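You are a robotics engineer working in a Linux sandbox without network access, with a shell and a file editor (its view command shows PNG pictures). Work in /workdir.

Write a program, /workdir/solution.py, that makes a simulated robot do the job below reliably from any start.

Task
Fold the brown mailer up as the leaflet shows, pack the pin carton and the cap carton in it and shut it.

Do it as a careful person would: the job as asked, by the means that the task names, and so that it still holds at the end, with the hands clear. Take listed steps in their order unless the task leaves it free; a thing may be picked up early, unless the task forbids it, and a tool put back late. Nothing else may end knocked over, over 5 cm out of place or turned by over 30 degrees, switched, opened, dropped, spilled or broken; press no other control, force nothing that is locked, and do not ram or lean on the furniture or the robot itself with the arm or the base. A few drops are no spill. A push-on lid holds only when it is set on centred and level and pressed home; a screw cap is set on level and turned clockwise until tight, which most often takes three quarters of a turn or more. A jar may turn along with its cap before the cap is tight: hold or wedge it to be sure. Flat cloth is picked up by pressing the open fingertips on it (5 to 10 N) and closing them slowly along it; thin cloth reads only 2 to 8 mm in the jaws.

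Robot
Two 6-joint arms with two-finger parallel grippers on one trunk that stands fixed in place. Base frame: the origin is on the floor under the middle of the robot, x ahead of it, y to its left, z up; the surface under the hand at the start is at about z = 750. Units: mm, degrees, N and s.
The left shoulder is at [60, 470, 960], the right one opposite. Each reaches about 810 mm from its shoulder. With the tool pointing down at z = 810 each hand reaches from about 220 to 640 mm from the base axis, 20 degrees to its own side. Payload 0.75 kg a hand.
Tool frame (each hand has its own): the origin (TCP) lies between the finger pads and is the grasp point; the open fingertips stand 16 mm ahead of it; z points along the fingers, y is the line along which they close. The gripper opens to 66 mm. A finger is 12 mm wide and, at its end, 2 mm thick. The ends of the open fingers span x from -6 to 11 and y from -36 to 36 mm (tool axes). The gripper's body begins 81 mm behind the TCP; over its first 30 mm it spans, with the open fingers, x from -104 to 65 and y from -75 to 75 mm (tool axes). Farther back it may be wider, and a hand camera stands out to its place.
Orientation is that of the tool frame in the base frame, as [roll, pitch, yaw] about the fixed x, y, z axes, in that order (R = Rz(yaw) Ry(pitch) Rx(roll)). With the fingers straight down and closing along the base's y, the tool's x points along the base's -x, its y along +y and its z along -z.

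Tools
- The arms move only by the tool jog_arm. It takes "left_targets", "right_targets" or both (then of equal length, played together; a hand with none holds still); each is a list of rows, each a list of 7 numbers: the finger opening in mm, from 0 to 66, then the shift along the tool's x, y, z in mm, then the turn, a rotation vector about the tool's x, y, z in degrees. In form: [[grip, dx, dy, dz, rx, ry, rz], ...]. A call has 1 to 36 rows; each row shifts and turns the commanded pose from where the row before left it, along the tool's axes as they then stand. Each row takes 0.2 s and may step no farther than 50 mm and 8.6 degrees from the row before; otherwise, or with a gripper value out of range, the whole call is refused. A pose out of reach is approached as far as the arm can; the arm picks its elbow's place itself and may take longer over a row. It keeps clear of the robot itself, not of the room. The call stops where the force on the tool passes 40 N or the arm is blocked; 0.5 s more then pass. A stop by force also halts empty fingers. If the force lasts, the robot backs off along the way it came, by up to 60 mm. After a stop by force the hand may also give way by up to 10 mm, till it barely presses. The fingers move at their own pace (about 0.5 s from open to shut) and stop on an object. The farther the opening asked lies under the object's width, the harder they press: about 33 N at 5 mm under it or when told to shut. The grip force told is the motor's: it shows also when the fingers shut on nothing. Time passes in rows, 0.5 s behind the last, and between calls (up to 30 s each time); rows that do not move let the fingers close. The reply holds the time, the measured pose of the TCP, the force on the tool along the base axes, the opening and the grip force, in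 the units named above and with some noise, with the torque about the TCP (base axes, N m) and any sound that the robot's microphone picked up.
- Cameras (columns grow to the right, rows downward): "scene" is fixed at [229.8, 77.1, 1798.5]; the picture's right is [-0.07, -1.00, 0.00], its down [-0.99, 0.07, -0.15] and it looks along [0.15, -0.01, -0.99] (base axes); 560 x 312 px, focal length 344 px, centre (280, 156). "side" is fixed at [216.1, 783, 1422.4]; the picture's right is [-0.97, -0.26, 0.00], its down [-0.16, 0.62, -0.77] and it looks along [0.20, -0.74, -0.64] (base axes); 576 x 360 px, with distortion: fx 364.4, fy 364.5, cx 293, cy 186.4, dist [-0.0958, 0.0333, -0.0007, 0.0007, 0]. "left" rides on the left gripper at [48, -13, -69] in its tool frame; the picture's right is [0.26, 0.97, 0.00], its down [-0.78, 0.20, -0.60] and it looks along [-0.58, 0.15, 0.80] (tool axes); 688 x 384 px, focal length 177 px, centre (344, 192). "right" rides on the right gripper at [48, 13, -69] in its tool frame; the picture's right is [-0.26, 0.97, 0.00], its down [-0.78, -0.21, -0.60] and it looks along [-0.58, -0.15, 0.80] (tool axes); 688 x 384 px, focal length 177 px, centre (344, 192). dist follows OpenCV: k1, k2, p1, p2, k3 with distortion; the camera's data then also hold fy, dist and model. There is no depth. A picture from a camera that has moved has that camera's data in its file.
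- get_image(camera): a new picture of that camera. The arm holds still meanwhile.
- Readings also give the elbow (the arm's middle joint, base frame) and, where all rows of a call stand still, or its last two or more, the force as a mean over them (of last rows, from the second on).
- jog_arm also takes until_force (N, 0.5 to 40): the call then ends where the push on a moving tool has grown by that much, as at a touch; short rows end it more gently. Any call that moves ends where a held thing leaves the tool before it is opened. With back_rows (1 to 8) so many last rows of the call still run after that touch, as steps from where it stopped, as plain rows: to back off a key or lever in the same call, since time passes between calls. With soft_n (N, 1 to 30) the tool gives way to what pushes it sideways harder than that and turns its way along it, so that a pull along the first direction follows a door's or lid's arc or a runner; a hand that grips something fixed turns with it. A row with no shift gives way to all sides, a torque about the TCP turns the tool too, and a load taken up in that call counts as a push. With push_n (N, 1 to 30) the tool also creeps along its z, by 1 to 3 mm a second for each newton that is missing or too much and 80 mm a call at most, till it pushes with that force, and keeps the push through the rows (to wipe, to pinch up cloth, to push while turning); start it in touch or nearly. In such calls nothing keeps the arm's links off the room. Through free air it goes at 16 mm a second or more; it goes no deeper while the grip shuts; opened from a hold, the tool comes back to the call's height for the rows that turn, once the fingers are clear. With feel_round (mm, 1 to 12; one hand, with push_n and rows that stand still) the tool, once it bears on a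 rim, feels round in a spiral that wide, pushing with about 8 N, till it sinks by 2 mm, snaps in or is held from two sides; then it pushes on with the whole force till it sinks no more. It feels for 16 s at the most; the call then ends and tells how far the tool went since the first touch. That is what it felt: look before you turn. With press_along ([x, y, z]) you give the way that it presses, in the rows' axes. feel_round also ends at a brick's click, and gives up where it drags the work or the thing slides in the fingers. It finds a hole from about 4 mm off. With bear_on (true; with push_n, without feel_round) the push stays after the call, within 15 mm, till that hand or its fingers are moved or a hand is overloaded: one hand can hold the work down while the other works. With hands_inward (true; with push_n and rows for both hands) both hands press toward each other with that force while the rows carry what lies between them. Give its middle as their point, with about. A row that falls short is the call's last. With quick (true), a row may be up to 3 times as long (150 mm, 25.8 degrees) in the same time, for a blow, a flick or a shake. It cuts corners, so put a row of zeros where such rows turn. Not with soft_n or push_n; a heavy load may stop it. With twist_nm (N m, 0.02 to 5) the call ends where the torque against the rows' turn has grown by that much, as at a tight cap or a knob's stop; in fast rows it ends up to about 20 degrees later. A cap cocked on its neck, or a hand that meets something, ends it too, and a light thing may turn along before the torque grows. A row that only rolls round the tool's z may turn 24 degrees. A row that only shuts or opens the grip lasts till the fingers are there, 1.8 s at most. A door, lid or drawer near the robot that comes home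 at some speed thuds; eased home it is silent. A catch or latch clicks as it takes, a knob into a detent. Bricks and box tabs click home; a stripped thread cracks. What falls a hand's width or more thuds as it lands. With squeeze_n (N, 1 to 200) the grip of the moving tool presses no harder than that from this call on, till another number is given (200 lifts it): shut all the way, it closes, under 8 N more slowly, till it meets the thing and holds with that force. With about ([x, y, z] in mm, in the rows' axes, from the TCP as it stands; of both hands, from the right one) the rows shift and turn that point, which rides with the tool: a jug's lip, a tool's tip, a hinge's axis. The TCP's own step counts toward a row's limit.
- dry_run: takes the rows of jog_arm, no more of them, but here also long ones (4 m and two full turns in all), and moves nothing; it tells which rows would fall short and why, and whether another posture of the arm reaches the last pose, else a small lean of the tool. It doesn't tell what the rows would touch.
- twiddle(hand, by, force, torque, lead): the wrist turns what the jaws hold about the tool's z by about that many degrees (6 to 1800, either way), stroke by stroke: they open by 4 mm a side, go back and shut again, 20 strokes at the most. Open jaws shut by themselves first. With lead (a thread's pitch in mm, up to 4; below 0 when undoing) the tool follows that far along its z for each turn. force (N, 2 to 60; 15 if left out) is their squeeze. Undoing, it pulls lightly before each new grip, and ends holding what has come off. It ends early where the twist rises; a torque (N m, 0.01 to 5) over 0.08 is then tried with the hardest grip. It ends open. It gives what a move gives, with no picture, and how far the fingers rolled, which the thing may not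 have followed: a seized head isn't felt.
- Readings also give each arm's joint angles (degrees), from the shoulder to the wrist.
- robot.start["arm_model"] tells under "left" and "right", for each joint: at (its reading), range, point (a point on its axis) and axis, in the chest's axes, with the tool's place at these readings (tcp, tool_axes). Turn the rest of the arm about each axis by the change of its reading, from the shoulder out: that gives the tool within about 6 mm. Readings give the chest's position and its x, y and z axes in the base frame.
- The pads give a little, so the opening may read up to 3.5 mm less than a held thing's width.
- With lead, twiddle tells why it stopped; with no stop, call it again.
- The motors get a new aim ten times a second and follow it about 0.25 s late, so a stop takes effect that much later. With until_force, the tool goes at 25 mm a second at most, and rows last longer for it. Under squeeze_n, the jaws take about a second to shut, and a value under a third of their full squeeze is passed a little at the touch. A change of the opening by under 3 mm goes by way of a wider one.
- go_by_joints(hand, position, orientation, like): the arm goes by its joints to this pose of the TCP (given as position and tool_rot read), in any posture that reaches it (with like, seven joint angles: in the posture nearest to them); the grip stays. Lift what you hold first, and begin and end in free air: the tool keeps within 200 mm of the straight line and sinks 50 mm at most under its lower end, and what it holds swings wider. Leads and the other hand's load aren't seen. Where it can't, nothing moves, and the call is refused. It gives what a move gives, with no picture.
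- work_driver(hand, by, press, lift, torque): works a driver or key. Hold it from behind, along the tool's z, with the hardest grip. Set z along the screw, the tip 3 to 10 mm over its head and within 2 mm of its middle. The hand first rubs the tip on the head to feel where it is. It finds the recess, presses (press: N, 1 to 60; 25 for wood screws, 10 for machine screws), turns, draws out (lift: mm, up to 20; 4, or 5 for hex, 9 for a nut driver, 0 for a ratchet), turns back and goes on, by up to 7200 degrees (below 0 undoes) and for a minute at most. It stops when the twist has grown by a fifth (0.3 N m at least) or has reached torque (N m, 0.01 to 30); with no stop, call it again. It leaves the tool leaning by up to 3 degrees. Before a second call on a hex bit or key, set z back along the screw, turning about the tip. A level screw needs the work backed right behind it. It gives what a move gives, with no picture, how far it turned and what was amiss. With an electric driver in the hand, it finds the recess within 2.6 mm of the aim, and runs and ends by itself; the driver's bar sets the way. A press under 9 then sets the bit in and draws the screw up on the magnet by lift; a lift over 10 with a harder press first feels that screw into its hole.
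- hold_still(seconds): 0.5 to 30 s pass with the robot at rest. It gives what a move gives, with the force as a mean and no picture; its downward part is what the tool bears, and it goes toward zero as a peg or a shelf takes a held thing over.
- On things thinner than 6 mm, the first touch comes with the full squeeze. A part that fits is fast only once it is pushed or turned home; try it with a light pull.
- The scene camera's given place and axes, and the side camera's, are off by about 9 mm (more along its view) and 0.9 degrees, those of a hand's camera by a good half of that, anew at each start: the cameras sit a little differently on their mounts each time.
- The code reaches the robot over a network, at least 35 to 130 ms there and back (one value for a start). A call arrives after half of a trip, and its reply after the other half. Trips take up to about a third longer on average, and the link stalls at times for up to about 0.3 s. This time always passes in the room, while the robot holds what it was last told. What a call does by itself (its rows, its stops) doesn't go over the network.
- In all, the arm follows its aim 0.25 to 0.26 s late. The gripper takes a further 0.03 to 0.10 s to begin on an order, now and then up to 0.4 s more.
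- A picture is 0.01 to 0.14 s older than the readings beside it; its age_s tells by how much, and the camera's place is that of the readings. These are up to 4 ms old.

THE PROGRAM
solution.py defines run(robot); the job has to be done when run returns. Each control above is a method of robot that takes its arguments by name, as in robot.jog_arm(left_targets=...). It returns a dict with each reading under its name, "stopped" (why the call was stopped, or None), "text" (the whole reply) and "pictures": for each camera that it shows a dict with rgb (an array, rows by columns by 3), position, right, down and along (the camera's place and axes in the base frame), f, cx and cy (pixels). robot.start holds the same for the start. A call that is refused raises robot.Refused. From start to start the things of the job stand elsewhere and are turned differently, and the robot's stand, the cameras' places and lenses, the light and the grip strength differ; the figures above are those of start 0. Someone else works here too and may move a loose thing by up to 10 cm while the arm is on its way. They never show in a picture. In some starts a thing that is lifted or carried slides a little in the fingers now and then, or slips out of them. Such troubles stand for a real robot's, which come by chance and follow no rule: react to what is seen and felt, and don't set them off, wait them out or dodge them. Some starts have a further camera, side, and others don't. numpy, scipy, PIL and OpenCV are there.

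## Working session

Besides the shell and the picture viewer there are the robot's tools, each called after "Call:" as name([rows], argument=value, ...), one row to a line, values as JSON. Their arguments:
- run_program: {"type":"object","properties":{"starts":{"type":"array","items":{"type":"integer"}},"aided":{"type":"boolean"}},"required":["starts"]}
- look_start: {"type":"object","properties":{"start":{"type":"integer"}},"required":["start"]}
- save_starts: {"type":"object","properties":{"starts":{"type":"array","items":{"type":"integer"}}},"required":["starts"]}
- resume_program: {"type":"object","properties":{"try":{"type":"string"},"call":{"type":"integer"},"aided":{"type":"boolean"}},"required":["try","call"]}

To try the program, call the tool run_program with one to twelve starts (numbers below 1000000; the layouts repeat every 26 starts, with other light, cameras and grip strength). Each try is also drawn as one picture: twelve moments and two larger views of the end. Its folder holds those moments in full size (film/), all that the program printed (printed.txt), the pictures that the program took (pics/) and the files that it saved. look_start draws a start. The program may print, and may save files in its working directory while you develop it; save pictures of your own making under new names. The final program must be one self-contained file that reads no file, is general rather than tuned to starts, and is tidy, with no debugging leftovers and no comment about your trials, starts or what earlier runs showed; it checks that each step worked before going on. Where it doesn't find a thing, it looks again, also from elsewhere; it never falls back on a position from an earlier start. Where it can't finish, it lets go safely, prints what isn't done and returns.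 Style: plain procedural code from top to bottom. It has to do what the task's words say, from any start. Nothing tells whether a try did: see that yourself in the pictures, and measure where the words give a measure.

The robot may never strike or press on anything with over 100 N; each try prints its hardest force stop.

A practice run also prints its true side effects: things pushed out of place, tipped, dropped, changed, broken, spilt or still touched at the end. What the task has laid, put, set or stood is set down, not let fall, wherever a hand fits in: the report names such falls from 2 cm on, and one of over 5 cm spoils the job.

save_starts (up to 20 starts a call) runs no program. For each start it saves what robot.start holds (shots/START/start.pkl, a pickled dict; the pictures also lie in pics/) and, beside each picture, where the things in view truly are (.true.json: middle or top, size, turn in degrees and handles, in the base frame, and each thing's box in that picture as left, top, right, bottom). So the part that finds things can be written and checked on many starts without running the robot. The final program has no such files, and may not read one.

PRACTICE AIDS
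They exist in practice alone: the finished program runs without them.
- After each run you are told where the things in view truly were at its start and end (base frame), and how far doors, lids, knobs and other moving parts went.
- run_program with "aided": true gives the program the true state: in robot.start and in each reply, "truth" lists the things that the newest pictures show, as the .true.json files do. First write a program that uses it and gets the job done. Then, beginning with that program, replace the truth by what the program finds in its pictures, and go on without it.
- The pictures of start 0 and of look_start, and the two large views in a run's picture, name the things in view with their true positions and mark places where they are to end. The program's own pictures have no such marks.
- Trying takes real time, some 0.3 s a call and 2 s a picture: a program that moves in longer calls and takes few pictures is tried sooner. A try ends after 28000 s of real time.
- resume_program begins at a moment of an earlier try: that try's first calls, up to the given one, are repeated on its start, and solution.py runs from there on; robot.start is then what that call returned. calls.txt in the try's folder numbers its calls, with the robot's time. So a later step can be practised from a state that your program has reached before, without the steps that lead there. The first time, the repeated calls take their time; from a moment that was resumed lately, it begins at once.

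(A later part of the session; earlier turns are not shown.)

```bash
cd /workdir && wc -l src/*.py && cat src/a_core.py
```

```text
  315 src/a_core.py
  358 src/b_see.py
  439 src/c_fold.py
  215 src/d_pack.py
  156 src/e_shut.py
   67 src/f_main.py
   90 src/z_dev.py
 1640 total
import re

import numpy as np
import cv2
from scipy.ndimage import map_coordinates
from scipy.optimize import least_squares
from scipy.spatial.transform import Rotation

# ---------------------------------------------------------------- the arms

TABLE = 750.0
UPPER_ARM, FOREARM, HAND = 305.9, 300.0, 199.8
SIDE = {'left': 1, 'right': -1}
OTHER = {'left': 'right', 'right': 'left'}
GIVE = np.array([1.2, 0.22, 0.23, 4.0, 1.2, 4.0])           # degrees a joint yields per N m
GRIPPER = np.array([(x, side * y, z) for x, y, z in ((-25, 60, -50), (28, 60, -50), (-20, 76, -72), (22, 76, -72), (65, 22, -72),
                                                     (-110, 22, -93)) for side in (1, -1)], float)
UP = np.array([0.0, 0.0, 1.0])
STATE = {}


class Trouble(Exception):
    """A step did not work."""


def turn(vector):
    return Rotation.from_rotvec(np.array(vector, float), degrees=True).as_matrix()


def turn_of(matrix):
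    return Rotation.from_matrix(matrix).as_rotvec(degrees=True)


def heading(degrees):
    return np.array([np.cos(np.radians(degrees)), np.sin(np.radians(degrees)), 0.0])


def shoulder(hand):
    return np.array([60.0, 470.0 * SIDE[hand], 960.0])


def forward(hand, q):
    """TCP pose at the joint angles q, with a point on each joint's axis and the axis itself."""
    waist = turn([0, 0, q[0]])
    elbow = shoulder(hand) + UPPER_ARM * (waist @ turn([0, q[1] + 11.31 - 90, 0]))[:, 0]
    fore = waist @ turn([0, q[1] + q[2] - 90, 0])
    wrist = elbow + FOREARM * fore[:, 0]
    rolled = fore @ turn([q[3], 0, 0])
    end = rolled @ turn([0, q[4], 0]) @ turn([q[5], 0, 0])
    points = np.array([shoulder(hand), shoulder(hand), elbow, wrist, wrist, wrist])
    axes = np.array([UP, waist[:, 1], waist[:, 1], fore[:, 0], rolled[:, 1], end[:, 0]])
    return wrist + HAND * end[:, 0], np.stack([-end[:, 2], end[:, 1], end[:, 0]], 1), points, axes


def inverse(hand, position, rotation):
    """Joint angles for a TCP pose, elbow up and wrist bent down."""
    wrist = position - HAND * rotation[:, 2] - shoulder(hand)
    reach = min(np.linalg.norm(wrist), UPPER_ARM + FOREARM - 0.01)
    rise = np.degrees(np.arctan2(wrist[2], np.hypot(wrist[0], wrist[1])))
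    upper = rise + np.degrees(np.arccos((UPPER_ARM ** 2 + reach ** 2 - FOREARM ** 2) / (2 * UPPER_ARM * reach)))
    lower = rise - np.degrees(np.arccos((FOREARM ** 2 + reach ** 2 - UPPER_ARM ** 2) / (2 * FOREARM * reach)))
    waist = np.degrees(np.arctan2(wrist[1], wrist[0]))
    m = (turn([0, 0, waist]) @ turn([0, -lower, 0])).T @ np.stack([rotation[:, 2], rotation[:, 1], -rotation[:, 0]], 1)
    bends = np.degrees([np.arctan2(m[1, 0], -m[2, 0]), np.arccos(np.clip(m[0, 0], -1, 1)), np.arctan2(m[0, 1], m[0, 2])])
    return np.array([waist, 90 - 11.31 - upper, upper + 11.31 - lower, *bends])


def slack(hand, q):
    """How far each joint sags from its aim under the arm's weight, and how far it trails when moving, in degrees."""
    position, _, points, axes = forward(hand, q)
    elbow, wrist = points[2], points[3]
    weights = [(7.8, (points[0] + elbow) / 2), (7.4, (elbow + wrist) / 2), (7.8, (wrist + position) / 2 - 15 * axes[5])]
    at_shoulder, at_elbow = (sum(weight * np.cross(UP, centre - points[joint]) @ axes[joint] / 1000
                                 for weight, centre in weights[joint - 1:]) for joint in (1, 2))
    return (np.array([0, 0.171 * at_shoulder, 0.15 * at_elbow, 0, 0.05, 0]),
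            np.array([0.25, 0.1 * at_shoulder, 0.15 * at_elbow, 0.12, 0.12, 0.3]))


def comfortable(q):
    return q[1] < 68 and 22 < q[2] < 172 and abs(q[3]) < 168 and 10 < q[4] < 120 and abs(q[5]) < 168


def within_reach(hand, point, rotation):
    """Whether a fingertip pose of the base frame is easy on the joints and keeps the gripper clear of the robot's own stand."""
    q = inverse(hand, point - rotation @ fingertip(0, 0), rotation)
    position, axes = forward(hand, q - STATE[hand]['offsets'])[:2]
    corners = position + GRIPPER @ axes.T
    return (comfortable(q) and q[2] > 36 and 17 < q[4] < 112 and abs(q[5]) < 155
            and np.linalg.norm(np.maximum(corners[:, ::2] - (180, 865), 0), axis=1).min() > 25)


def read_pose(hand):
    reply = STATE['reply']
    return np.array(reply[hand + '_position']), Rotation.from_euler('xyz', reply[hand + '_tool_rot'], degrees=True).as_matrix()


def true_joints(hand):
    return inverse(hand, *read_pose(hand)) + STATE[hand]['offsets']


def to_base(point, box=None):
    x, y, yaw = STATE['box'] if box is None else box
    return np.array([x, y, TABLE]) + turn([0, 0, yaw]) @ np.array(point, float)


def to_box(point):
    x, y, yaw = STATE['box']
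    return turn([0, 0, -yaw]) @ (np.array(point, float) - [x, y, TABLE])


def box_axes():
    return turn([0, 0, STATE['box'][2]])


def tilted(towards, lean, camera=180):
    """Tool orientation in the mailer's axes: camera towards one heading, then the body leaning towards another."""
    x = heading(camera)
    return turn(lean * heading(towards + 90)) @ np.stack([x, np.cross(x, UP), -UP], 1)


def own(hand, towards, lean, camera):
    """A tool orientation given for the left hand, mirrored for the right one."""
    return tilted(SIDE[hand] * towards, lean, SIDE[hand] * camera)


def fingertip(finger, grip):
    """The end of one finger (finger is +1 or -1 along the tool's y), or the point between both (0), in tool axes."""
    return np.array([3.0, finger * (grip / 2 + 1), 16.0])


def where(hand, finger=0):
    """Where a fingertip is now, in the mailer's frame."""
    position, rotation = forward(hand, true_joints(hand))[:2]
    return to_box(position + rotation @ fingertip(finger, STATE['reply'][hand + '_grip_width']))


def opening(hand):
    return STATE['reply'][hand + '_grip_width']


def send(control, **arguments):
    try:
        reply = STATE['reply'] = getattr(STATE['robot'], control)(**arguments)
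    except STATE['robot'].Refused as refusal:
        raise Trouble('%s was refused: %s' % (control, refusal))
    if 'heard: click' in reply['text']:
        STATE['locked'].add(STATE['locking'])
    return reply


def require(condition, complaint):
    if not condition:
        raise Trouble(complaint)


def aim_again(hand, aim):
    """Set a hand's commanded pose outright; after a stop the robot has put it wherever the hand was."""
    q = inverse(hand, *aim)
    flip = -SIDE[hand]
    return not send('go_by_joints', hand=hand, position=aim[0].tolist(),
                    orientation=Rotation.from_matrix(aim[1]).as_euler('xyz', degrees=True).tolist(),
                    like=[float(v) for v in (flip * q[0], q[1], 0, q[2], flip * q[3], q[4], flip * q[5])])['stopped']


def take_aim():
    """Make sure of both hands' commanded poses, from which all rows count."""
    for hand in SIDE:
        require(any(aim_again(hand, STATE[hand]['aim']) for _ in range(3)), 'the %s arm is blocked' % hand)


def note_stop():
    """After a stop the robot aims at where its hands are."""
    for hand in SIDE:
        STATE[hand].update(aim=read_pose(hand), goal=forward(hand, true_joints(hand))[:2], push=np.zeros(3))


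def play(paths):
    """Send one arm, or both together, through lists of (joint angles, finger opening)."""
    rows = {hand: [] for hand in paths}
    aims = [{hand: STATE[hand]['aim'] for hand in SIDE}]
    for stations in zip(*paths.values()):
        steps = {}
        for hand, (q, grip) in zip(paths, stations):
            position, rotation = forward(hand, q)[:2]
            steps[hand] = (grip, position - aims[-1][hand][0], turn_of(aims[-1][hand][1].T @ rotation))
        parts = 1 + int(max(max(np.linalg.norm(shift) / 48, np.linalg.norm(twist) / 8.4) for _, shift, twist in steps.values()))
        for _ in range(parts):
            aims.append(dict(aims[-1]))
            for hand, (grip, shift, twist) in steps.items():
                position, rotation = aims[-1][hand]
                rows[hand].append([float(v) for v in (grip, *(rotation.T @ shift / parts), *(twist / parts))])
                aims[-1][hand] = (position + shift / parts, rotation @ turn(twist / parts))
    done = 0
    try:
        while done < len(aims) - 1:
            reply = send('jog_arm', **{hand + '_targets': rows[hand][done:done + 36] for hand in paths})
            if 'left the tool' in (reply['stopped'] or ''):
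                require(not any(STATE[hand]['holds'] == 'carton' for hand in paths), 'a carton slipped out of the fingers')
                done += int(re.search(r'row (\d+)', reply['stopped']).group(1))
                tell('lost', list(paths)[0])
                require(any(all(aim_again(hand, aims[done][hand]) for hand in SIDE) for _ in range(5)), 'the arms did not go on')
            else:
                require(not reply['stopped'], reply['stopped'])
                require('out of reach' not in reply['text'], 'a pose was out of reach')
                done += 36
    except Trouble:
        note_stop()
        raise
    for hand in SIDE:
        STATE[hand]['aim'] = aims[-1][hand]
    for hand in set(SIDE) - set(paths):
        if STATE[hand]['holds'] in ('front wall', 'side wall') and lag(hand)[2] < -8:
            STATE[hand]['goal'] = forward(hand, true_joints(hand))[:2]
            raise Trouble('the %s slid in the fingers that hold it' % STATE[hand]['holds'])


def jump(hand, point, rotation, finger=0, grip=None):
    """Go by the joints, through free air, to put a fingertip at a point of the mailer's frame."""
    arm = STATE[hand]
    grip = arm['grip'] if grip is None else grip
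    rotation = box_axes() @ rotation
    position = to_base(point) - rotation @ fingertip(finger, grip)
    q = inverse(hand, position, rotation)
    DEVHOOK(hand, q, None)
    require(comfortable(q), 'the %s hand cannot reach there' % hand)
    first, last = inverse(hand, *arm['aim']), q - arm['offsets'] - slack(hand, q)[0]
    count = int(max(np.linalg.norm(position - arm['goal'][0]) / 40, np.linalg.norm(last - first) / 7.5)) + 2
    arm.update(goal=(position, rotation), grip=grip, push=np.zeros(3))
    play({hand: [(each, grip) for each in np.linspace(first, last, count + 1)[1:]]})


def way(point=None, rotation=None, grip=None, push=None):
    """A waypoint in the mailer's frame; what is left out stays as it was. push is the force to exert there."""
    return point, rotation, grip, push


def plan(hand, ways, finger=0, pace=20.0):
    """The path that leads a fingertip through the waypoints, pace mm a row, making up for the joints' sag, friction and give."""
    arm = STATE[hand]
    position, rotation = arm['goal']
    grip, push = arm['grip'], arm['push']
    stations = []
    for point, new_rotation, new_grip, new_push in ways:
        start = position + rotation @ fingertip(finger, grip)
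        shift = np.zeros(3) if point is None else to_base(point) - start
        twist = np.zeros(3) if new_rotation is None else turn_of(box_axes() @ new_rotation @ rotation.T)
        widen = 0 if new_grip is None else new_grip - grip
        more = np.zeros(3) if new_push is None else box_axes() @ np.array(new_push, float) - push
        count = int(np.ceil(max(np.linalg.norm(shift) / pace, np.linalg.norm(twist) / min(6, pace / 1.5),
                                np.linalg.norm(more) / 4, abs(widen) / (pace if finger else 30), 0.1)))
        for share in np.arange(1, count + 1) / count:
            turned = turn(share * twist) @ rotation
            tip = start + share * shift
            width = float(np.clip(grip + share * widen, 0, 66))
            stations.append((tip - turned @ fingertip(finger, width), turned, width, push + share * more, tip))
        position, rotation, grip, push = stations[-1][:4]
    DEVHOOK(hand, stations, finger)
    before = inverse(hand, *arm['goal']) if arm['push'].any() else true_joints(hand)
    drive = np.zeros(6)
    path = []
    for position, rotation, grip, push, tip in stations:
        q = inverse(hand, position, rotation)
        require(comfortable(q), 'the %s hand cannot reach there' % hand)
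        points, axes = forward(hand, q)[2:]
        drive = np.clip(drive + (q - before) / 0.12, -1, 1)
        sag, trail = slack(hand, q)
        settled = q - arm['offsets'] - sag + GIVE * (np.cross(tip - points, push) * axes).sum(1) / 1000
        path.append((settled + drive * trail, grip))
        before = q
    arm.update(goal=(position, rotation), grip=grip, push=push)
    return path + [path[-1], (settled, grip)]


def move(hand, ways, finger=0, pace=20.0):
    play({hand: plan(hand, ways, finger, pace)})


def lag(hand):
    """How far the fingertips are from where they were sent, in the mailer's axes."""
    position, rotation = STATE[hand]['goal']
    return where(hand) - to_box(position + rotation @ fingertip(0, 0))


def backwards(hand):
    return -box_axes().T @ STATE[hand]['goal'][1][:, 2]


def pause(seconds):
    send('hold_still', seconds=seconds)


def rest(hand):
    """Take a hand up and out to its own side, where it hides nothing."""
    point = np.array([300.0, 520 * SIDE[hand], TABLE + 230])
    if np.linalg.norm(to_base(where(hand)) - point) > 50:
        jump(hand, to_box(point), box_axes().T @ tilted(0, 0))


def release(hand):
    """Open the fingers a little and draw them back along their own line."""
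    STATE[hand]['holds'] = None
    move(hand, [way(where(hand), push=np.zeros(3)), way(grip=min(66, opening(hand) + 26)), way(), way(where(hand) + 75 * backwards(hand)),
                way(where(hand) + 130 * backwards(hand))])


def wake(robot):
    STATE.clear()
    STATE.update(robot=robot, reply=robot.start, box=np.zeros(3), angles={}, locking=None, locked=set())
    for hand in SIDE:
        picture = robot.start['pictures'][hand]
        position, rotation = read_pose(hand)
        axes = np.stack([picture['right'], picture['down'], picture['along']], 1)
        STATE[hand] = dict(offsets=np.zeros(6), mount=np.zeros(6), aim=(position, rotation), goal=(position, rotation), grip=66.0,
                           push=np.zeros(3), holds=None,
                           camera=(rotation.T @ (np.array(picture['position']) - position), rotation.T @ axes))
```

```bash
cd /workdir && cat src/c_fold.py
```

```text
# ---------------------------------------------------------------- handling the card

HOME = np.array([378.0, 0.0, 0.0])                          # where both arms reach all of the box


def on_flap(crease, outwards, radius, degrees, behind=0.0):
    """A point of a flap that is hinged on the table at crease and lay towards outwards; behind is off its outer face."""
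    return np.array([*crease, CARD / 2]) + swing(outwards, degrees, radius, -behind)


def swing(outwards, degrees, along=0.0, across=0.0):
    """A vector given along a rising flap, from its crease outwards, and across it, the way it folds."""
    out, cos, sin = heading(outwards), np.cos(np.radians(degrees)), np.sin(np.radians(degrees))
    return along * (cos * out + sin * UP) + across * (cos * UP - sin * out)


def on_panel(panel, point, angles, behind=0.0):
    """Where a point of the flat blank is at these fold angles; behind is off the panel's outer face."""
    rotation, origin = panel_poses(angles)[panel]
    return rotation @ [*point, -behind] + origin


def handle(panel, point, inwards, angles, flip=1):
    """The pose of a hand that pinches a panel at a point of the flat blank, fingers pointing towards inwards."""
    rotation, origin = panel_poses(angles)[panel]
    along = heading(inwards)
    return rotation @ [*point, CARD / 2] + origin, rotation @ np.stack([np.cross(flip * UP, along), flip * UP, along], 1)


def hold(hand, spot, rotation, force):
    """Press the fingertips on the card, so that it stays put while the other hand folds."""
    spot = np.array([*spot, CARD])
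    move(hand, [way(spot + 10 * UP - 25 * rotation[:, 2], rotation, 0)], pace=35)
    move(hand, [way(spot + 8 * UP)], pace=12)
    move(hand, [way(spot, push=-force * UP)], pace=3); tell('hold', hand)


def let_go(hand, rise=70):
    move(hand, [way(push=np.zeros(3)), way(where(hand) + 10 * UP), way(where(hand) + 10 * UP + rise * backwards(hand))], pace=15)


def pin_floor(hand):
    rotation = own(hand, 92, 46, 180)
    jump(hand, (15, 170 * SIDE[hand], 95), rotation, grip=0)
    move(hand, [way((20, 120 * SIDE[hand], 45), rotation)], pace=30)
    hold(hand, (21, 71 * SIDE[hand]), rotation, 15)


def pin_side(hand):
    rotation = own(hand, 90, 46, 180)
    jump(hand, (0, 190 * SIDE[hand], 90), rotation, grip=0)
    hold(hand, (0, 131 * SIDE[hand]), rotation, 17)


def pinch(hand, panel):
    move(hand, [way(grip=12), way(grip=0), way(), way()], pace=10); tell('pinch ' + panel, hand)
    require(opening(hand) > 1, 'the %s is not in the fingers' % panel)


def drag(goal, tolerance):
    """Press both hands on the flat blank, either side of its middle, and slide it over the table to goal = (x, y, yaw)."""
    spots = {hand: np.array([80, 105 * side, CARD]) for hand, side in SIDE.items()}
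    postures = [(65, 18, 180), (85, 33, 180), (115, 28, 180), (100, 40, 180)]
    for _ in range(3):
        if np.abs((STATE['box'] - goal) / tolerance).max() < 1:
            return
        leans = {}
        for hand in SIDE:
            easy = [each for each in (own(hand, *posture) for posture in postures)
                    if all(within_reach(hand, to_base(spots[hand] + rise * UP, box), each)
                           for box in np.linspace(STATE['box'], goal, 5) for rise in (0, 40))]
            require(easy, 'the mailer lies out of reach')
            leans[hand] = easy[0]
            jump(hand, spots[hand] + (0, 50 * SIDE[hand], 110), box_axes().T @ leans[hand], grip=0)
        check_place()
        for hand in SIDE:
            hold(hand, spots[hand][:2], box_axes().T @ leans[hand], 10)
        touched = {hand: where(hand) for hand in SIDE}
        boxes = np.linspace(STATE['box'], goal, 3 + int(np.linalg.norm((STATE['box'] - goal) * (1, 1, 2.4)) / 7))
        paths, pulls = {}, {}
        for hand in SIDE:
            points = np.array([to_box(to_base(spots[hand], box)) for box in boxes])
            pulls[hand] = [4.2 * step / np.linalg.norm(step) - 10 * UP for step in np.diff(points, axis=0)]
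            paths[hand] = plan(hand, [way(push=pulls[hand][0])] + [way(point, push=pull) for point, pull in zip(points[1:], pulls[hand])])
        play(paths)
        STATE['box'] = np.array(goal, float); tell('dragged', 'left'); tell('', 'right')
        short = {hand: np.clip(touched[hand] - where(hand), -15, 15) * (1, 1, 0) for hand in SIDE}
        play({hand: plan(hand, [way(spots[hand] + share * short[hand]) for share in (0.4, 0.8, 1.2)] + [way(), way()]
                         + [way(spots[hand], push=-10 * UP)], pace=30) for hand in SIDE}); tell('dragged', 'left'); tell('', 'right')
        for hand in SIDE:
            let_go(hand, 90)
            jump(hand, (0, 280 * SIDE[hand], 170), own(hand, 90, 30, 180))
        locate()
    require(np.abs((STATE['box'] - goal) / tolerance).max() < 1.6, 'the mailer did not slide into place')


def lid_grasp(hand, back=0):
    """The pose that pinches the upright lid from the side, or holds it leaning back by so many degrees."""
    angles = {**STATE['angles'], 'back wall': angle('back wall') - back}
    return handle('lid', (160, 58 * SIDE[hand]), -108 * SIDE[hand], angles, SIDE[hand])


def pinch_lid(hand):
    point, rotation = lid_grasp(hand)
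    jump(hand, point - 170 * rotation[:, 2], rotation, grip=50)
    check_place()
    move(hand, [way(*lid_grasp(hand))], pace=20)
    pinch(hand, 'lid')


def leave_lid(hand):
    move(hand, [way(grip=50), way(), way(where(hand) + 170 * backwards(hand))], pace=20)


def slide_by_lid(goal, tolerance):
    """Slide the mailer by its upright lid to goal = (x, y, yaw)."""
    for _ in range(3):
        if np.abs((STATE['box'] - goal) / tolerance).max() < 1:
            return
        hand = 'left' if STATE['box'][1] > -40 else 'right'
        pinch_lid(hand)
        STATE['box'] = np.array(goal, float)
        point, rotation = lid_grasp(hand)
        move(hand, [way(point + UP, rotation)], pace=9); tell('slid', hand)
        leave_lid(hand)
        locate()
    require(np.abs((STATE['box'] - goal) / tolerance).max() < 1.6, 'the mailer did not slide into place')


def peel(hand, crease, outwards, length, rotation, force, limit):
    """Bend a flat flap up a little: the lower fingertip slides along the table, leans on its edge and lifts it by friction.

    Beyond limit degrees it goes on only if it has slipped under the flap."""
    out = heading(outwards)
    finger = -1 if rotation[2, 1] > 0 else 1
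    edge = on_flap(crease, outwards, length + 1, 0)
    move(hand, [way(edge + 10 * out + 30 * UP, rotation, 66)], finger, pace=35)
    move(hand, [way(edge + 10 * out + 6 * UP)], finger, pace=12)
    move(hand, [way(edge + 9 * out - UP, push=-6 * UP)], finger, pace=3); tell('down', hand, finger)
    bias = (where(hand, finger) - edge)[2] * UP
    move(hand, [way(edge + 9 * out + bias, push=-3 * UP), way(edge + bias, push=-3 * UP - 2.5 * out),
                way(push=-2.5 * UP - (force + 1.5) * out)], finger, pace=3); tell('edge', hand, finger)
    bias += np.clip((where(hand, finger) - edge) @ out, -4, 4) * out
    move(hand, [way(edge + bias), way(edge + bias + 4 * UP, push=-force * out)], finger, pace=1)
    arc = {each: way(on_flap(crease, outwards, length + 1, each) + bias, push=swing(outwards, each, -force, 1)) for each in range(8, 49, 4)}
    move(hand, [arc[each] for each in arc if each <= limit], finger, pace=2.5); tell('peel', hand, finger)
    if limit < max(arc) and lag(hand) @ swing(outwards, limit, -1) > 3:
        move(hand, [arc[each] for each in arc if each > limit], finger, pace=2.5); tell('high', hand, finger)
    pause(2)
    move(hand, [way(push=np.zeros(3)), way(on_flap(crease, outwards, length + 18, 36))], finger, pace=10); tell('set', hand, finger)


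# ---------------------------------------------------------------- the back and front walls

def swing_back_wall():
    """The right hand takes the lid by its wing and swings lid and back wall far over; card keeps only part of a fold.

    On the way it bends the wing straight again, so that the side flap can pass it later."""
    def grasp(degrees, inwards):
        angles = {'back wall': degrees, 'lid': np.interp(degrees, [50, 130], [0, -8]),
                  'right wing': np.interp(degrees, [0, 70, 85], [45, 0, -14])}
        return handle('right wing', (170, -87), inwards, angles, -1)

    jump('left', (150, 60, 110), tilted(90, 40))
    jump('right', (173, -150, 110), tilted(-90, 35), -1)
    check_place()
    hold('left', (168, 20), tilted(90, 40), 18)
    peel('right', (175, -76.9), -90, 49.5, tilted(-90, 35), 7, 48)
    move('right', [way((160, -170, 90))], -1)
    point, rotation = grasp(0, 80)
    jump('right', (160, -170, 90), rotation, 1)
    move('right', [way((168, -143, 8))], 1, pace=15)
    move('right', [way((168, -138, 2)), way((170, -105, 2)), way((170, -95, 4)), way((170, -86, 7))], 1, pace=5); tell('under', 'right', 1)
    require(np.linalg.norm(lag('right')) < 15, 'the wing did not come up')
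    move('right', [way(grip=10)], 1, pace=7)
    move('right', [way(point, rotation, 0), way(), way()], pace=5); tell('clamp', 'right')
    require(opening('right') > 1, 'the wing is not in the fingers')
    let_go('left')
    pin_side('left')
    move('right', [way(*grasp(each, 80)) for each in range(5, 26, 5)]
         + [way(grip=10), way(), way(), way(*grasp(30, 110)), way(grip=0), way(), way()]
         + [way(*grasp(each, 110), push=swing(0, each, 0, each / 70)) for each in range(35, 136, 5)], pace=11); tell('140', 'right')
    pause(6)
    move('right', [way(*grasp(each, 110), push=np.zeros(3)) for each in range(130, 76, -5)] + [way(grip=40), way((60, -190, 160))], pace=15); tell('back', 'right')
    STATE['angles'].update({'back wall': 72, 'right wing': 0})


def behind_back_wall(hand, degrees, b=66, behind=4, rise=0, force=0):
    """The waypoint at which the shut fingers bear on the back wall from behind, just under the lid."""
    towards, lean = (np.interp(degrees, [80, 105, 140], values) for values in ([58, 48, 40], [61, 48, 30]))
    point = on_panel('back wall', (102, SIDE[hand] * b), {'back wall': degrees}, behind) + rise * UP
    return way(point, own(hand, towards, lean, 172), 0, swing(0, degrees, 0, force))


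def get_behind_back_wall(hand):
    start = min(angle('back wall'), 78)
    jump(hand, (20, 240 * SIDE[hand], 130), own(hand, 70, 50, 180), grip=0)
    move(hand, [behind_back_wall(hand, start, *each) for each in ((190, 18, 30), (120, 16), (66, 12))], pace=25); tell('behind', hand)
    return start


def leave_back_wall(hand):
    move(hand, [behind_back_wall(hand, 82, *each) for each in ((66, 12), (130, 18), (200, 20, 50))], pace=15); tell('back', hand)


def press_back_wall():
    """Press the back wall over from behind, farther than the lid can lever it."""
    start = get_behind_back_wall('right')
    move('right', [behind_back_wall('right', each, force=each / 100) for each in np.linspace(start, 139, 11)], pace=6); tell('140', 'right')
    move('right', [way(where('right') + swing(0, 140, 0, 10), push=swing(0, 158, 0, 14))], pace=3); tell('147', 'right')
    pause(18)
    move('right', [behind_back_wall('right', each) for each in range(140, 85, -6)], pace=15)
    leave_back_wall('right')
    STATE['angles'].update({'back wall': 86, 'left back ear': -10, 'right back ear': -10})


def prop_back_wall(hand):
    """Nudge the back wall upright; a fold that has been pushed open stays slack until then."""
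    get_behind_back_wall(hand)
    move(hand, [behind_back_wall(hand, 84), behind_back_wall(hand, 94, force=1)], pace=4); tell('prop', hand)
    move(hand, [behind_back_wall(hand, 82)], pace=2)
    leave_back_wall(hand)
    STATE['angles']['back wall'] = 87


def raise_back_wall():
    stands = [one_of('back wall', 0, 20, 40, 55, 70, 80, 88)]
    locate(None, stands)
    if angle('back wall') < 30:
        STATE['angles'] = {}
        drag((max(326, STATE['first x'] - 50), 0, 0), (10, 14, 4))
        swing_back_wall()
    else:
        pin_side('left')
    locate('right', stands)
    require(angle('back wall') > 30, 'the back wall did not come up')
    press_back_wall()
    locate('right', stands)
    require(angle('back wall') > 78, 'the back wall springs back too far')
    let_go('left')


def wedge_front_wall():
    """Tip the mailer back by its lid, put the right hand's lower fingertip under the front wall and pin the floor down again."""
    rotation = tilted(180, 24, -90)
    pinch_lid('left')
    jump('right', (-110, -150, 130), rotation, 1, 66)
    move('right', [way((-120, 24, 85))], 1, pace=40)
    move('left', [way(*lid_grasp('left', each)) for each in range(5, 36, 5)], pace=6); tell('tipped', 'left')
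    move('right', [way((-120, 24, 35)), way((-114, 24, 17)), way((-92, 24, 13))], 1, pace=8); tell('under', 'right', 1)
    move('left', [way(*lid_grasp('left', each)) for each in range(30, 4, -5)], pace=5); tell('lowered', 'left')
    leave_lid('left')
    pin_floor('left')


def swing_front_wall():
    crease = (-51.5, 24)

    def at(degrees, force):
        radius, lean, grip = (np.interp(degrees, [20, 40, 70, 115], values)
                              for values in ([42, 43, 47, 47], [24, 30, 38, 50], [66, 66, 55, 26]))
        return way(on_flap(crease, 180, radius, degrees), tilted(180, lean, -90), grip, swing(180, degrees, 0, force))

    move('right', [at(each, each / 70) for each in range(20, 46, 5)], 1, pace=5); tell('45', 'right', 1)
    move('right', [at(each, each / 70) for each in range(50, 141, 5)] + [at(146, 9)], 1, pace=7); tell('140', 'right', 1)
    pause(14)
    move('right', [at(140, 0), way(on_flap(crease, 180, 52, 115, 2), grip=50), way(on_flap(crease, 180, 60, 80, 6), grip=66),
                   way((-90, 10, 110)), way((-80, -150, 140))], 1, pace=12); tell('front', 'right', 1)


def raise_front_wall():
    stands = [one_of('front wall', 0, 25, 45, 60, 75, 87)]
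    locate(None, stands)
    slide_by_lid((416, 5, 0), (9, 15, 5))
    locate('right', stands)
    wedge_front_wall()
    swing_front_wall()
    locate('right', stands)
    require(angle('front wall') > 78, 'the front wall does not stand')
    STATE['angles'].update({'left front ear': -8, 'right front ear': -8})
    let_go('left', 130)
    rest('left')


# ---------------------------------------------------------------- the ears and the side walls

def press_down(hand, force, home):
    """With a wall in the fingers: slide the box home if it has strayed, and press it on the table."""
    if np.abs((STATE['box'] - home) / (10, 12, 3.5)).max() > 1:
        position, rotation = STATE[hand]['goal']
        point, rotation = to_box(position + rotation @ fingertip(0, 0)), box_axes().T @ rotation
        STATE['box'] = home
        move(hand, [way(point, rotation)], pace=7)
    move(hand, [way(push=-force * UP)]); tell('press', hand)


def front_wall_grasp(hand, degrees):
    point, rotation = handle('front wall', (-88, 34 * SIDE[hand]), -32 * SIDE[hand], {'front wall': degrees}, SIDE[hand])
    return point + 16 * rotation[:, 2], rotation


def clamp_front_wall(hand, degrees):
    """Pinch the front wall from above and press it down, which holds the box and leaves its inside free."""
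    if STATE[hand]['holds'] != 'front wall':
        free_hand(OTHER[hand])
        locate()
        point, rotation = front_wall_grasp(hand, 86)
        jump(hand, point - 146 * rotation[:, 2] - (10, 0, 0), rotation, grip=50)
        check_place()
        move(hand, [way(point - 86 * rotation[:, 2] - (6, 0, 0), rotation)], pace=30)
        move(hand, [way(point)], pace=15)
        pinch(hand, 'front wall')
        STATE[hand]['holds'] = 'front wall'
        press_down(hand, 19, HOME)
    move(hand, [way(*front_wall_grasp(hand, degrees))], pace=2)
    STATE['angles']['front wall'] = degrees


def free_hand(hand):
    if STATE[hand]['holds']:
        release(hand)
    rest(hand)


def fold_ear(hand, end):
    panel, side = hand + ' %s ear' % end, SIDE[hand]

    def at(degrees, behind=4, shift=(0, 0, 0)):
        radius = np.interp(degrees, [30, 80, 110, 145], [31, 26, 30, 38])
        spot = (51.5 + np.interp(degrees, [-10, 60, 150], [10, 19, 13]) if end == 'back' else -65, side * (84.8 + radius))
        towards = np.interp(degrees, [0, 60], [78, 106])
        rotation = own(hand, towards, 54, towards - 3) if end == 'back' else own(hand, np.interp(degrees, [0, 60], [98, 90]), 47, 195)
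        return way(on_panel(panel, spot, {**STATE['angles'], panel: degrees}, behind) + np.array(shift) * [1, side, 1], rotation, 0)

    jump(hand, *at(-20, 30, (0, 120, 90))[:2], grip=0)
    move(hand, [at(-20, 30, (0, 80, 45)), at(-20, 30, (0, 40, 8)), at(-20, 30, (0, 9, 0))], pace=30)
    for first in range(-18, 120, 56):
        move(hand, [at(each) for each in range(first, first + 57, 8)], pace=7); tell('%d' % (first + 56), hand)
        require(np.linalg.norm(lag(hand)) < 17, 'the %s jams' % panel)
    STATE['angles'][panel] = 85
    pause(7)
    move(hand, [at(125, 6), at(105, 7), at(85, 8), at(76, 12, (0, 12, 2)), at(76, 12, (0, 80, 55)), at(76, 12, (0, 120, 100))], pace=12); tell(panel, hand)


def fold_ears(hand):
    ears = [hand + ' back ear', hand + ' front ear']
    clamp_front_wall(OTHER[hand], 86)
    locate(hand)
    if angle('back wall') < 75:
        prop_back_wall(hand)
    for end, ear in zip(('back', 'front'), ears):
        if angle(ear) < 50:
            fold_ear(hand, end)
    locate(hand, [one_of(ear, 85, 10, -10) for ear in ears])
    require(all(angle(ear) > 50 for ear in ears), 'an ear still stands out')


def side_wall(hand, outer, top, inner):
    return {hand + ' outer wall': outer, hand + ' wall top': top, hand + ' inner wall': inner}


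def side_wall_way(hand, b, z, lean, tilt, grip):
    """A waypoint of the fingertip that bears on the side flap; once the wall is up, the other one goes down outside it."""
    return way((tilt / 4, SIDE[hand] * b, z), turn([0, -tilt, 0]) @ own(hand, 90, lean, 180), grip)


def lift_side_wall(hand):
    """Get the fingertips under the side flap and push it up and over the ears.

    The peeling is kept slight: if the inner fold is broken in before the top one, the tab will not reach its slot."""
    side = SIDE[hand]
    jump(hand, (-22, 260 * side, 110), own(hand, 90, 33, 180), grip=66)
    for _ in range(2):
        peel(hand, (-26, 152 * side), 90 * side, 58, own(hand, 90, 30, 180), 5, 36)
    move(hand, [way((-10, 230 * side, 40), own(hand, 90, 44, 180), 0), way((-10, 224 * side, 6))], -side, pace=15)
    move(hand, [way((-8, 220 * side, 2.5)), way((0, 201 * side, 2.5))], -side, pace=4); tell('low', hand, -side)
    move(hand, [side_wall_way(hand, *each) for each in ((200, 6, 46, 0, 0), (189, 35, 46, 0, 0), (162, 67, 46, 0, 0), (118, 84, 48, 0, 0),
                                                        (89, 78, 48, 0, 55), (75, 70, 48, 0, 50), (52, 66, 35, 6, 45))], -side, pace=7); tell('over', hand, -side)
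    require(np.linalg.norm(lag(hand)) < 16, 'the side flap caught on something')
    choose([take('scene'), take(hand)], [side_wall(hand, 90, 50, 30), side_wall(hand, 0, 0, 0)])
    if angle(hand + ' outer wall') == 0:
        STATE['angles'].update({hand + ' back ear': 45, hand + ' front ear': 45})
        raise Trouble('the side flap did not come up, perhaps because an ear stands over it')


def lock_side_wall(hand):
    """Comb the inner wall down, pinch both and rock the hand: outwards lifts the tab over the floor, inwards presses it into its slot."""
    side = SIDE[hand]

    def at(lean, width, grip=0, height=24):
        return way((11, side * (89.5 - width / 2), height), turn([-side * lean, 0, 0]) @ turn([0, -36, 0]) @ tilted(0, 0), grip)

    STATE['locking'] = hand
    for each in ((54, 54, 27, 14, 38), (60, 42, 20, 22, 30), (67, 34, 11, 31, 21)):
        move(hand, [side_wall_way(hand, *each)], -side, pace=5); tell('comb', hand, -side)
    move(hand, [at(6, 28, 28, 26), at(0, 24, 24)], pace=5)
    move(hand, [way(grip=0), way(), way(), way()], pace=30); tell('pinch', hand)
    for out, back in ((5, -7), (10, -10), (12, -12), (12, -14)):
        move(hand, [at(out, 13)], pace=3); tell('out', hand)
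        if opening(hand) < 14:
            move(hand, [at(0, 10), at(back, 10)], pace=3); tell('in', hand)
        if hand in STATE['locked']:
            break
    move(hand, [at(0, 10), at(0, 10, 30), at(5, 10, 30, 55), at(18, 6, 30, 78), way((-15, side * 150, 130))], pace=15); tell('locked', hand)


def seat_side_wall(hand):
    """Press the shut fingers across the wall's top, so that the tab goes right down in its slot."""
    spot, rotation = np.array([-5, 70 * SIDE[hand], 57]), own(hand, 90, 46, 180)
    jump(hand, spot + (0, 40 * SIDE[hand], 55), rotation, grip=0)
    move(hand, [way(spot + 15 * UP, rotation)], pace=15)
    move(hand, [way(spot), way(push=-9 * UP)], pace=3); tell('seat', hand)
    pause(2)
    let_go(hand); tell('seated')


def roll_side_wall(hand):
    stands = [[side_wall(hand, *each) for each in ((88, 82, 98), (80, 45, 100), (55, 35, 40), (50, 5, 3), (25, 10, 15), (0, 0, 0))],
              one_of(hand + ' wing', 0, 20, 45, 75)]
    if min(angle(hand + ' back ear'), angle(hand + ' front ear')) < 50:
        fold_ears(hand)
    clamp_front_wall(OTHER[hand], 91)
    locate(hand, stands)
    if angle(hand + ' outer wall') < 70:
        STATE['locked'].discard(hand)
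        if angle('back wall') < 87 and not STATE['locked']:
            prop_back_wall(hand)
        lift_side_wall(hand)
    elif hand not in STATE['locked']:
        point, rotation, grip, _ = side_wall_way(hand, 54, 54, 27, 14, 38)
        jump(hand, (-25, 130 * SIDE[hand], 130), rotation, -SIDE[hand], grip)
        move(hand, [way(point + 30 * UP)], -SIDE[hand])
    if hand not in STATE['locked']:
        lock_side_wall(hand)
        locate(hand, stands)
    require(hand in STATE['locked'] and angle(hand + ' outer wall') > 70, 'its tab did not click home')
    seat_side_wall(hand)
    STATE['angles'].update(side_wall(hand, 90, 90, 90))
```

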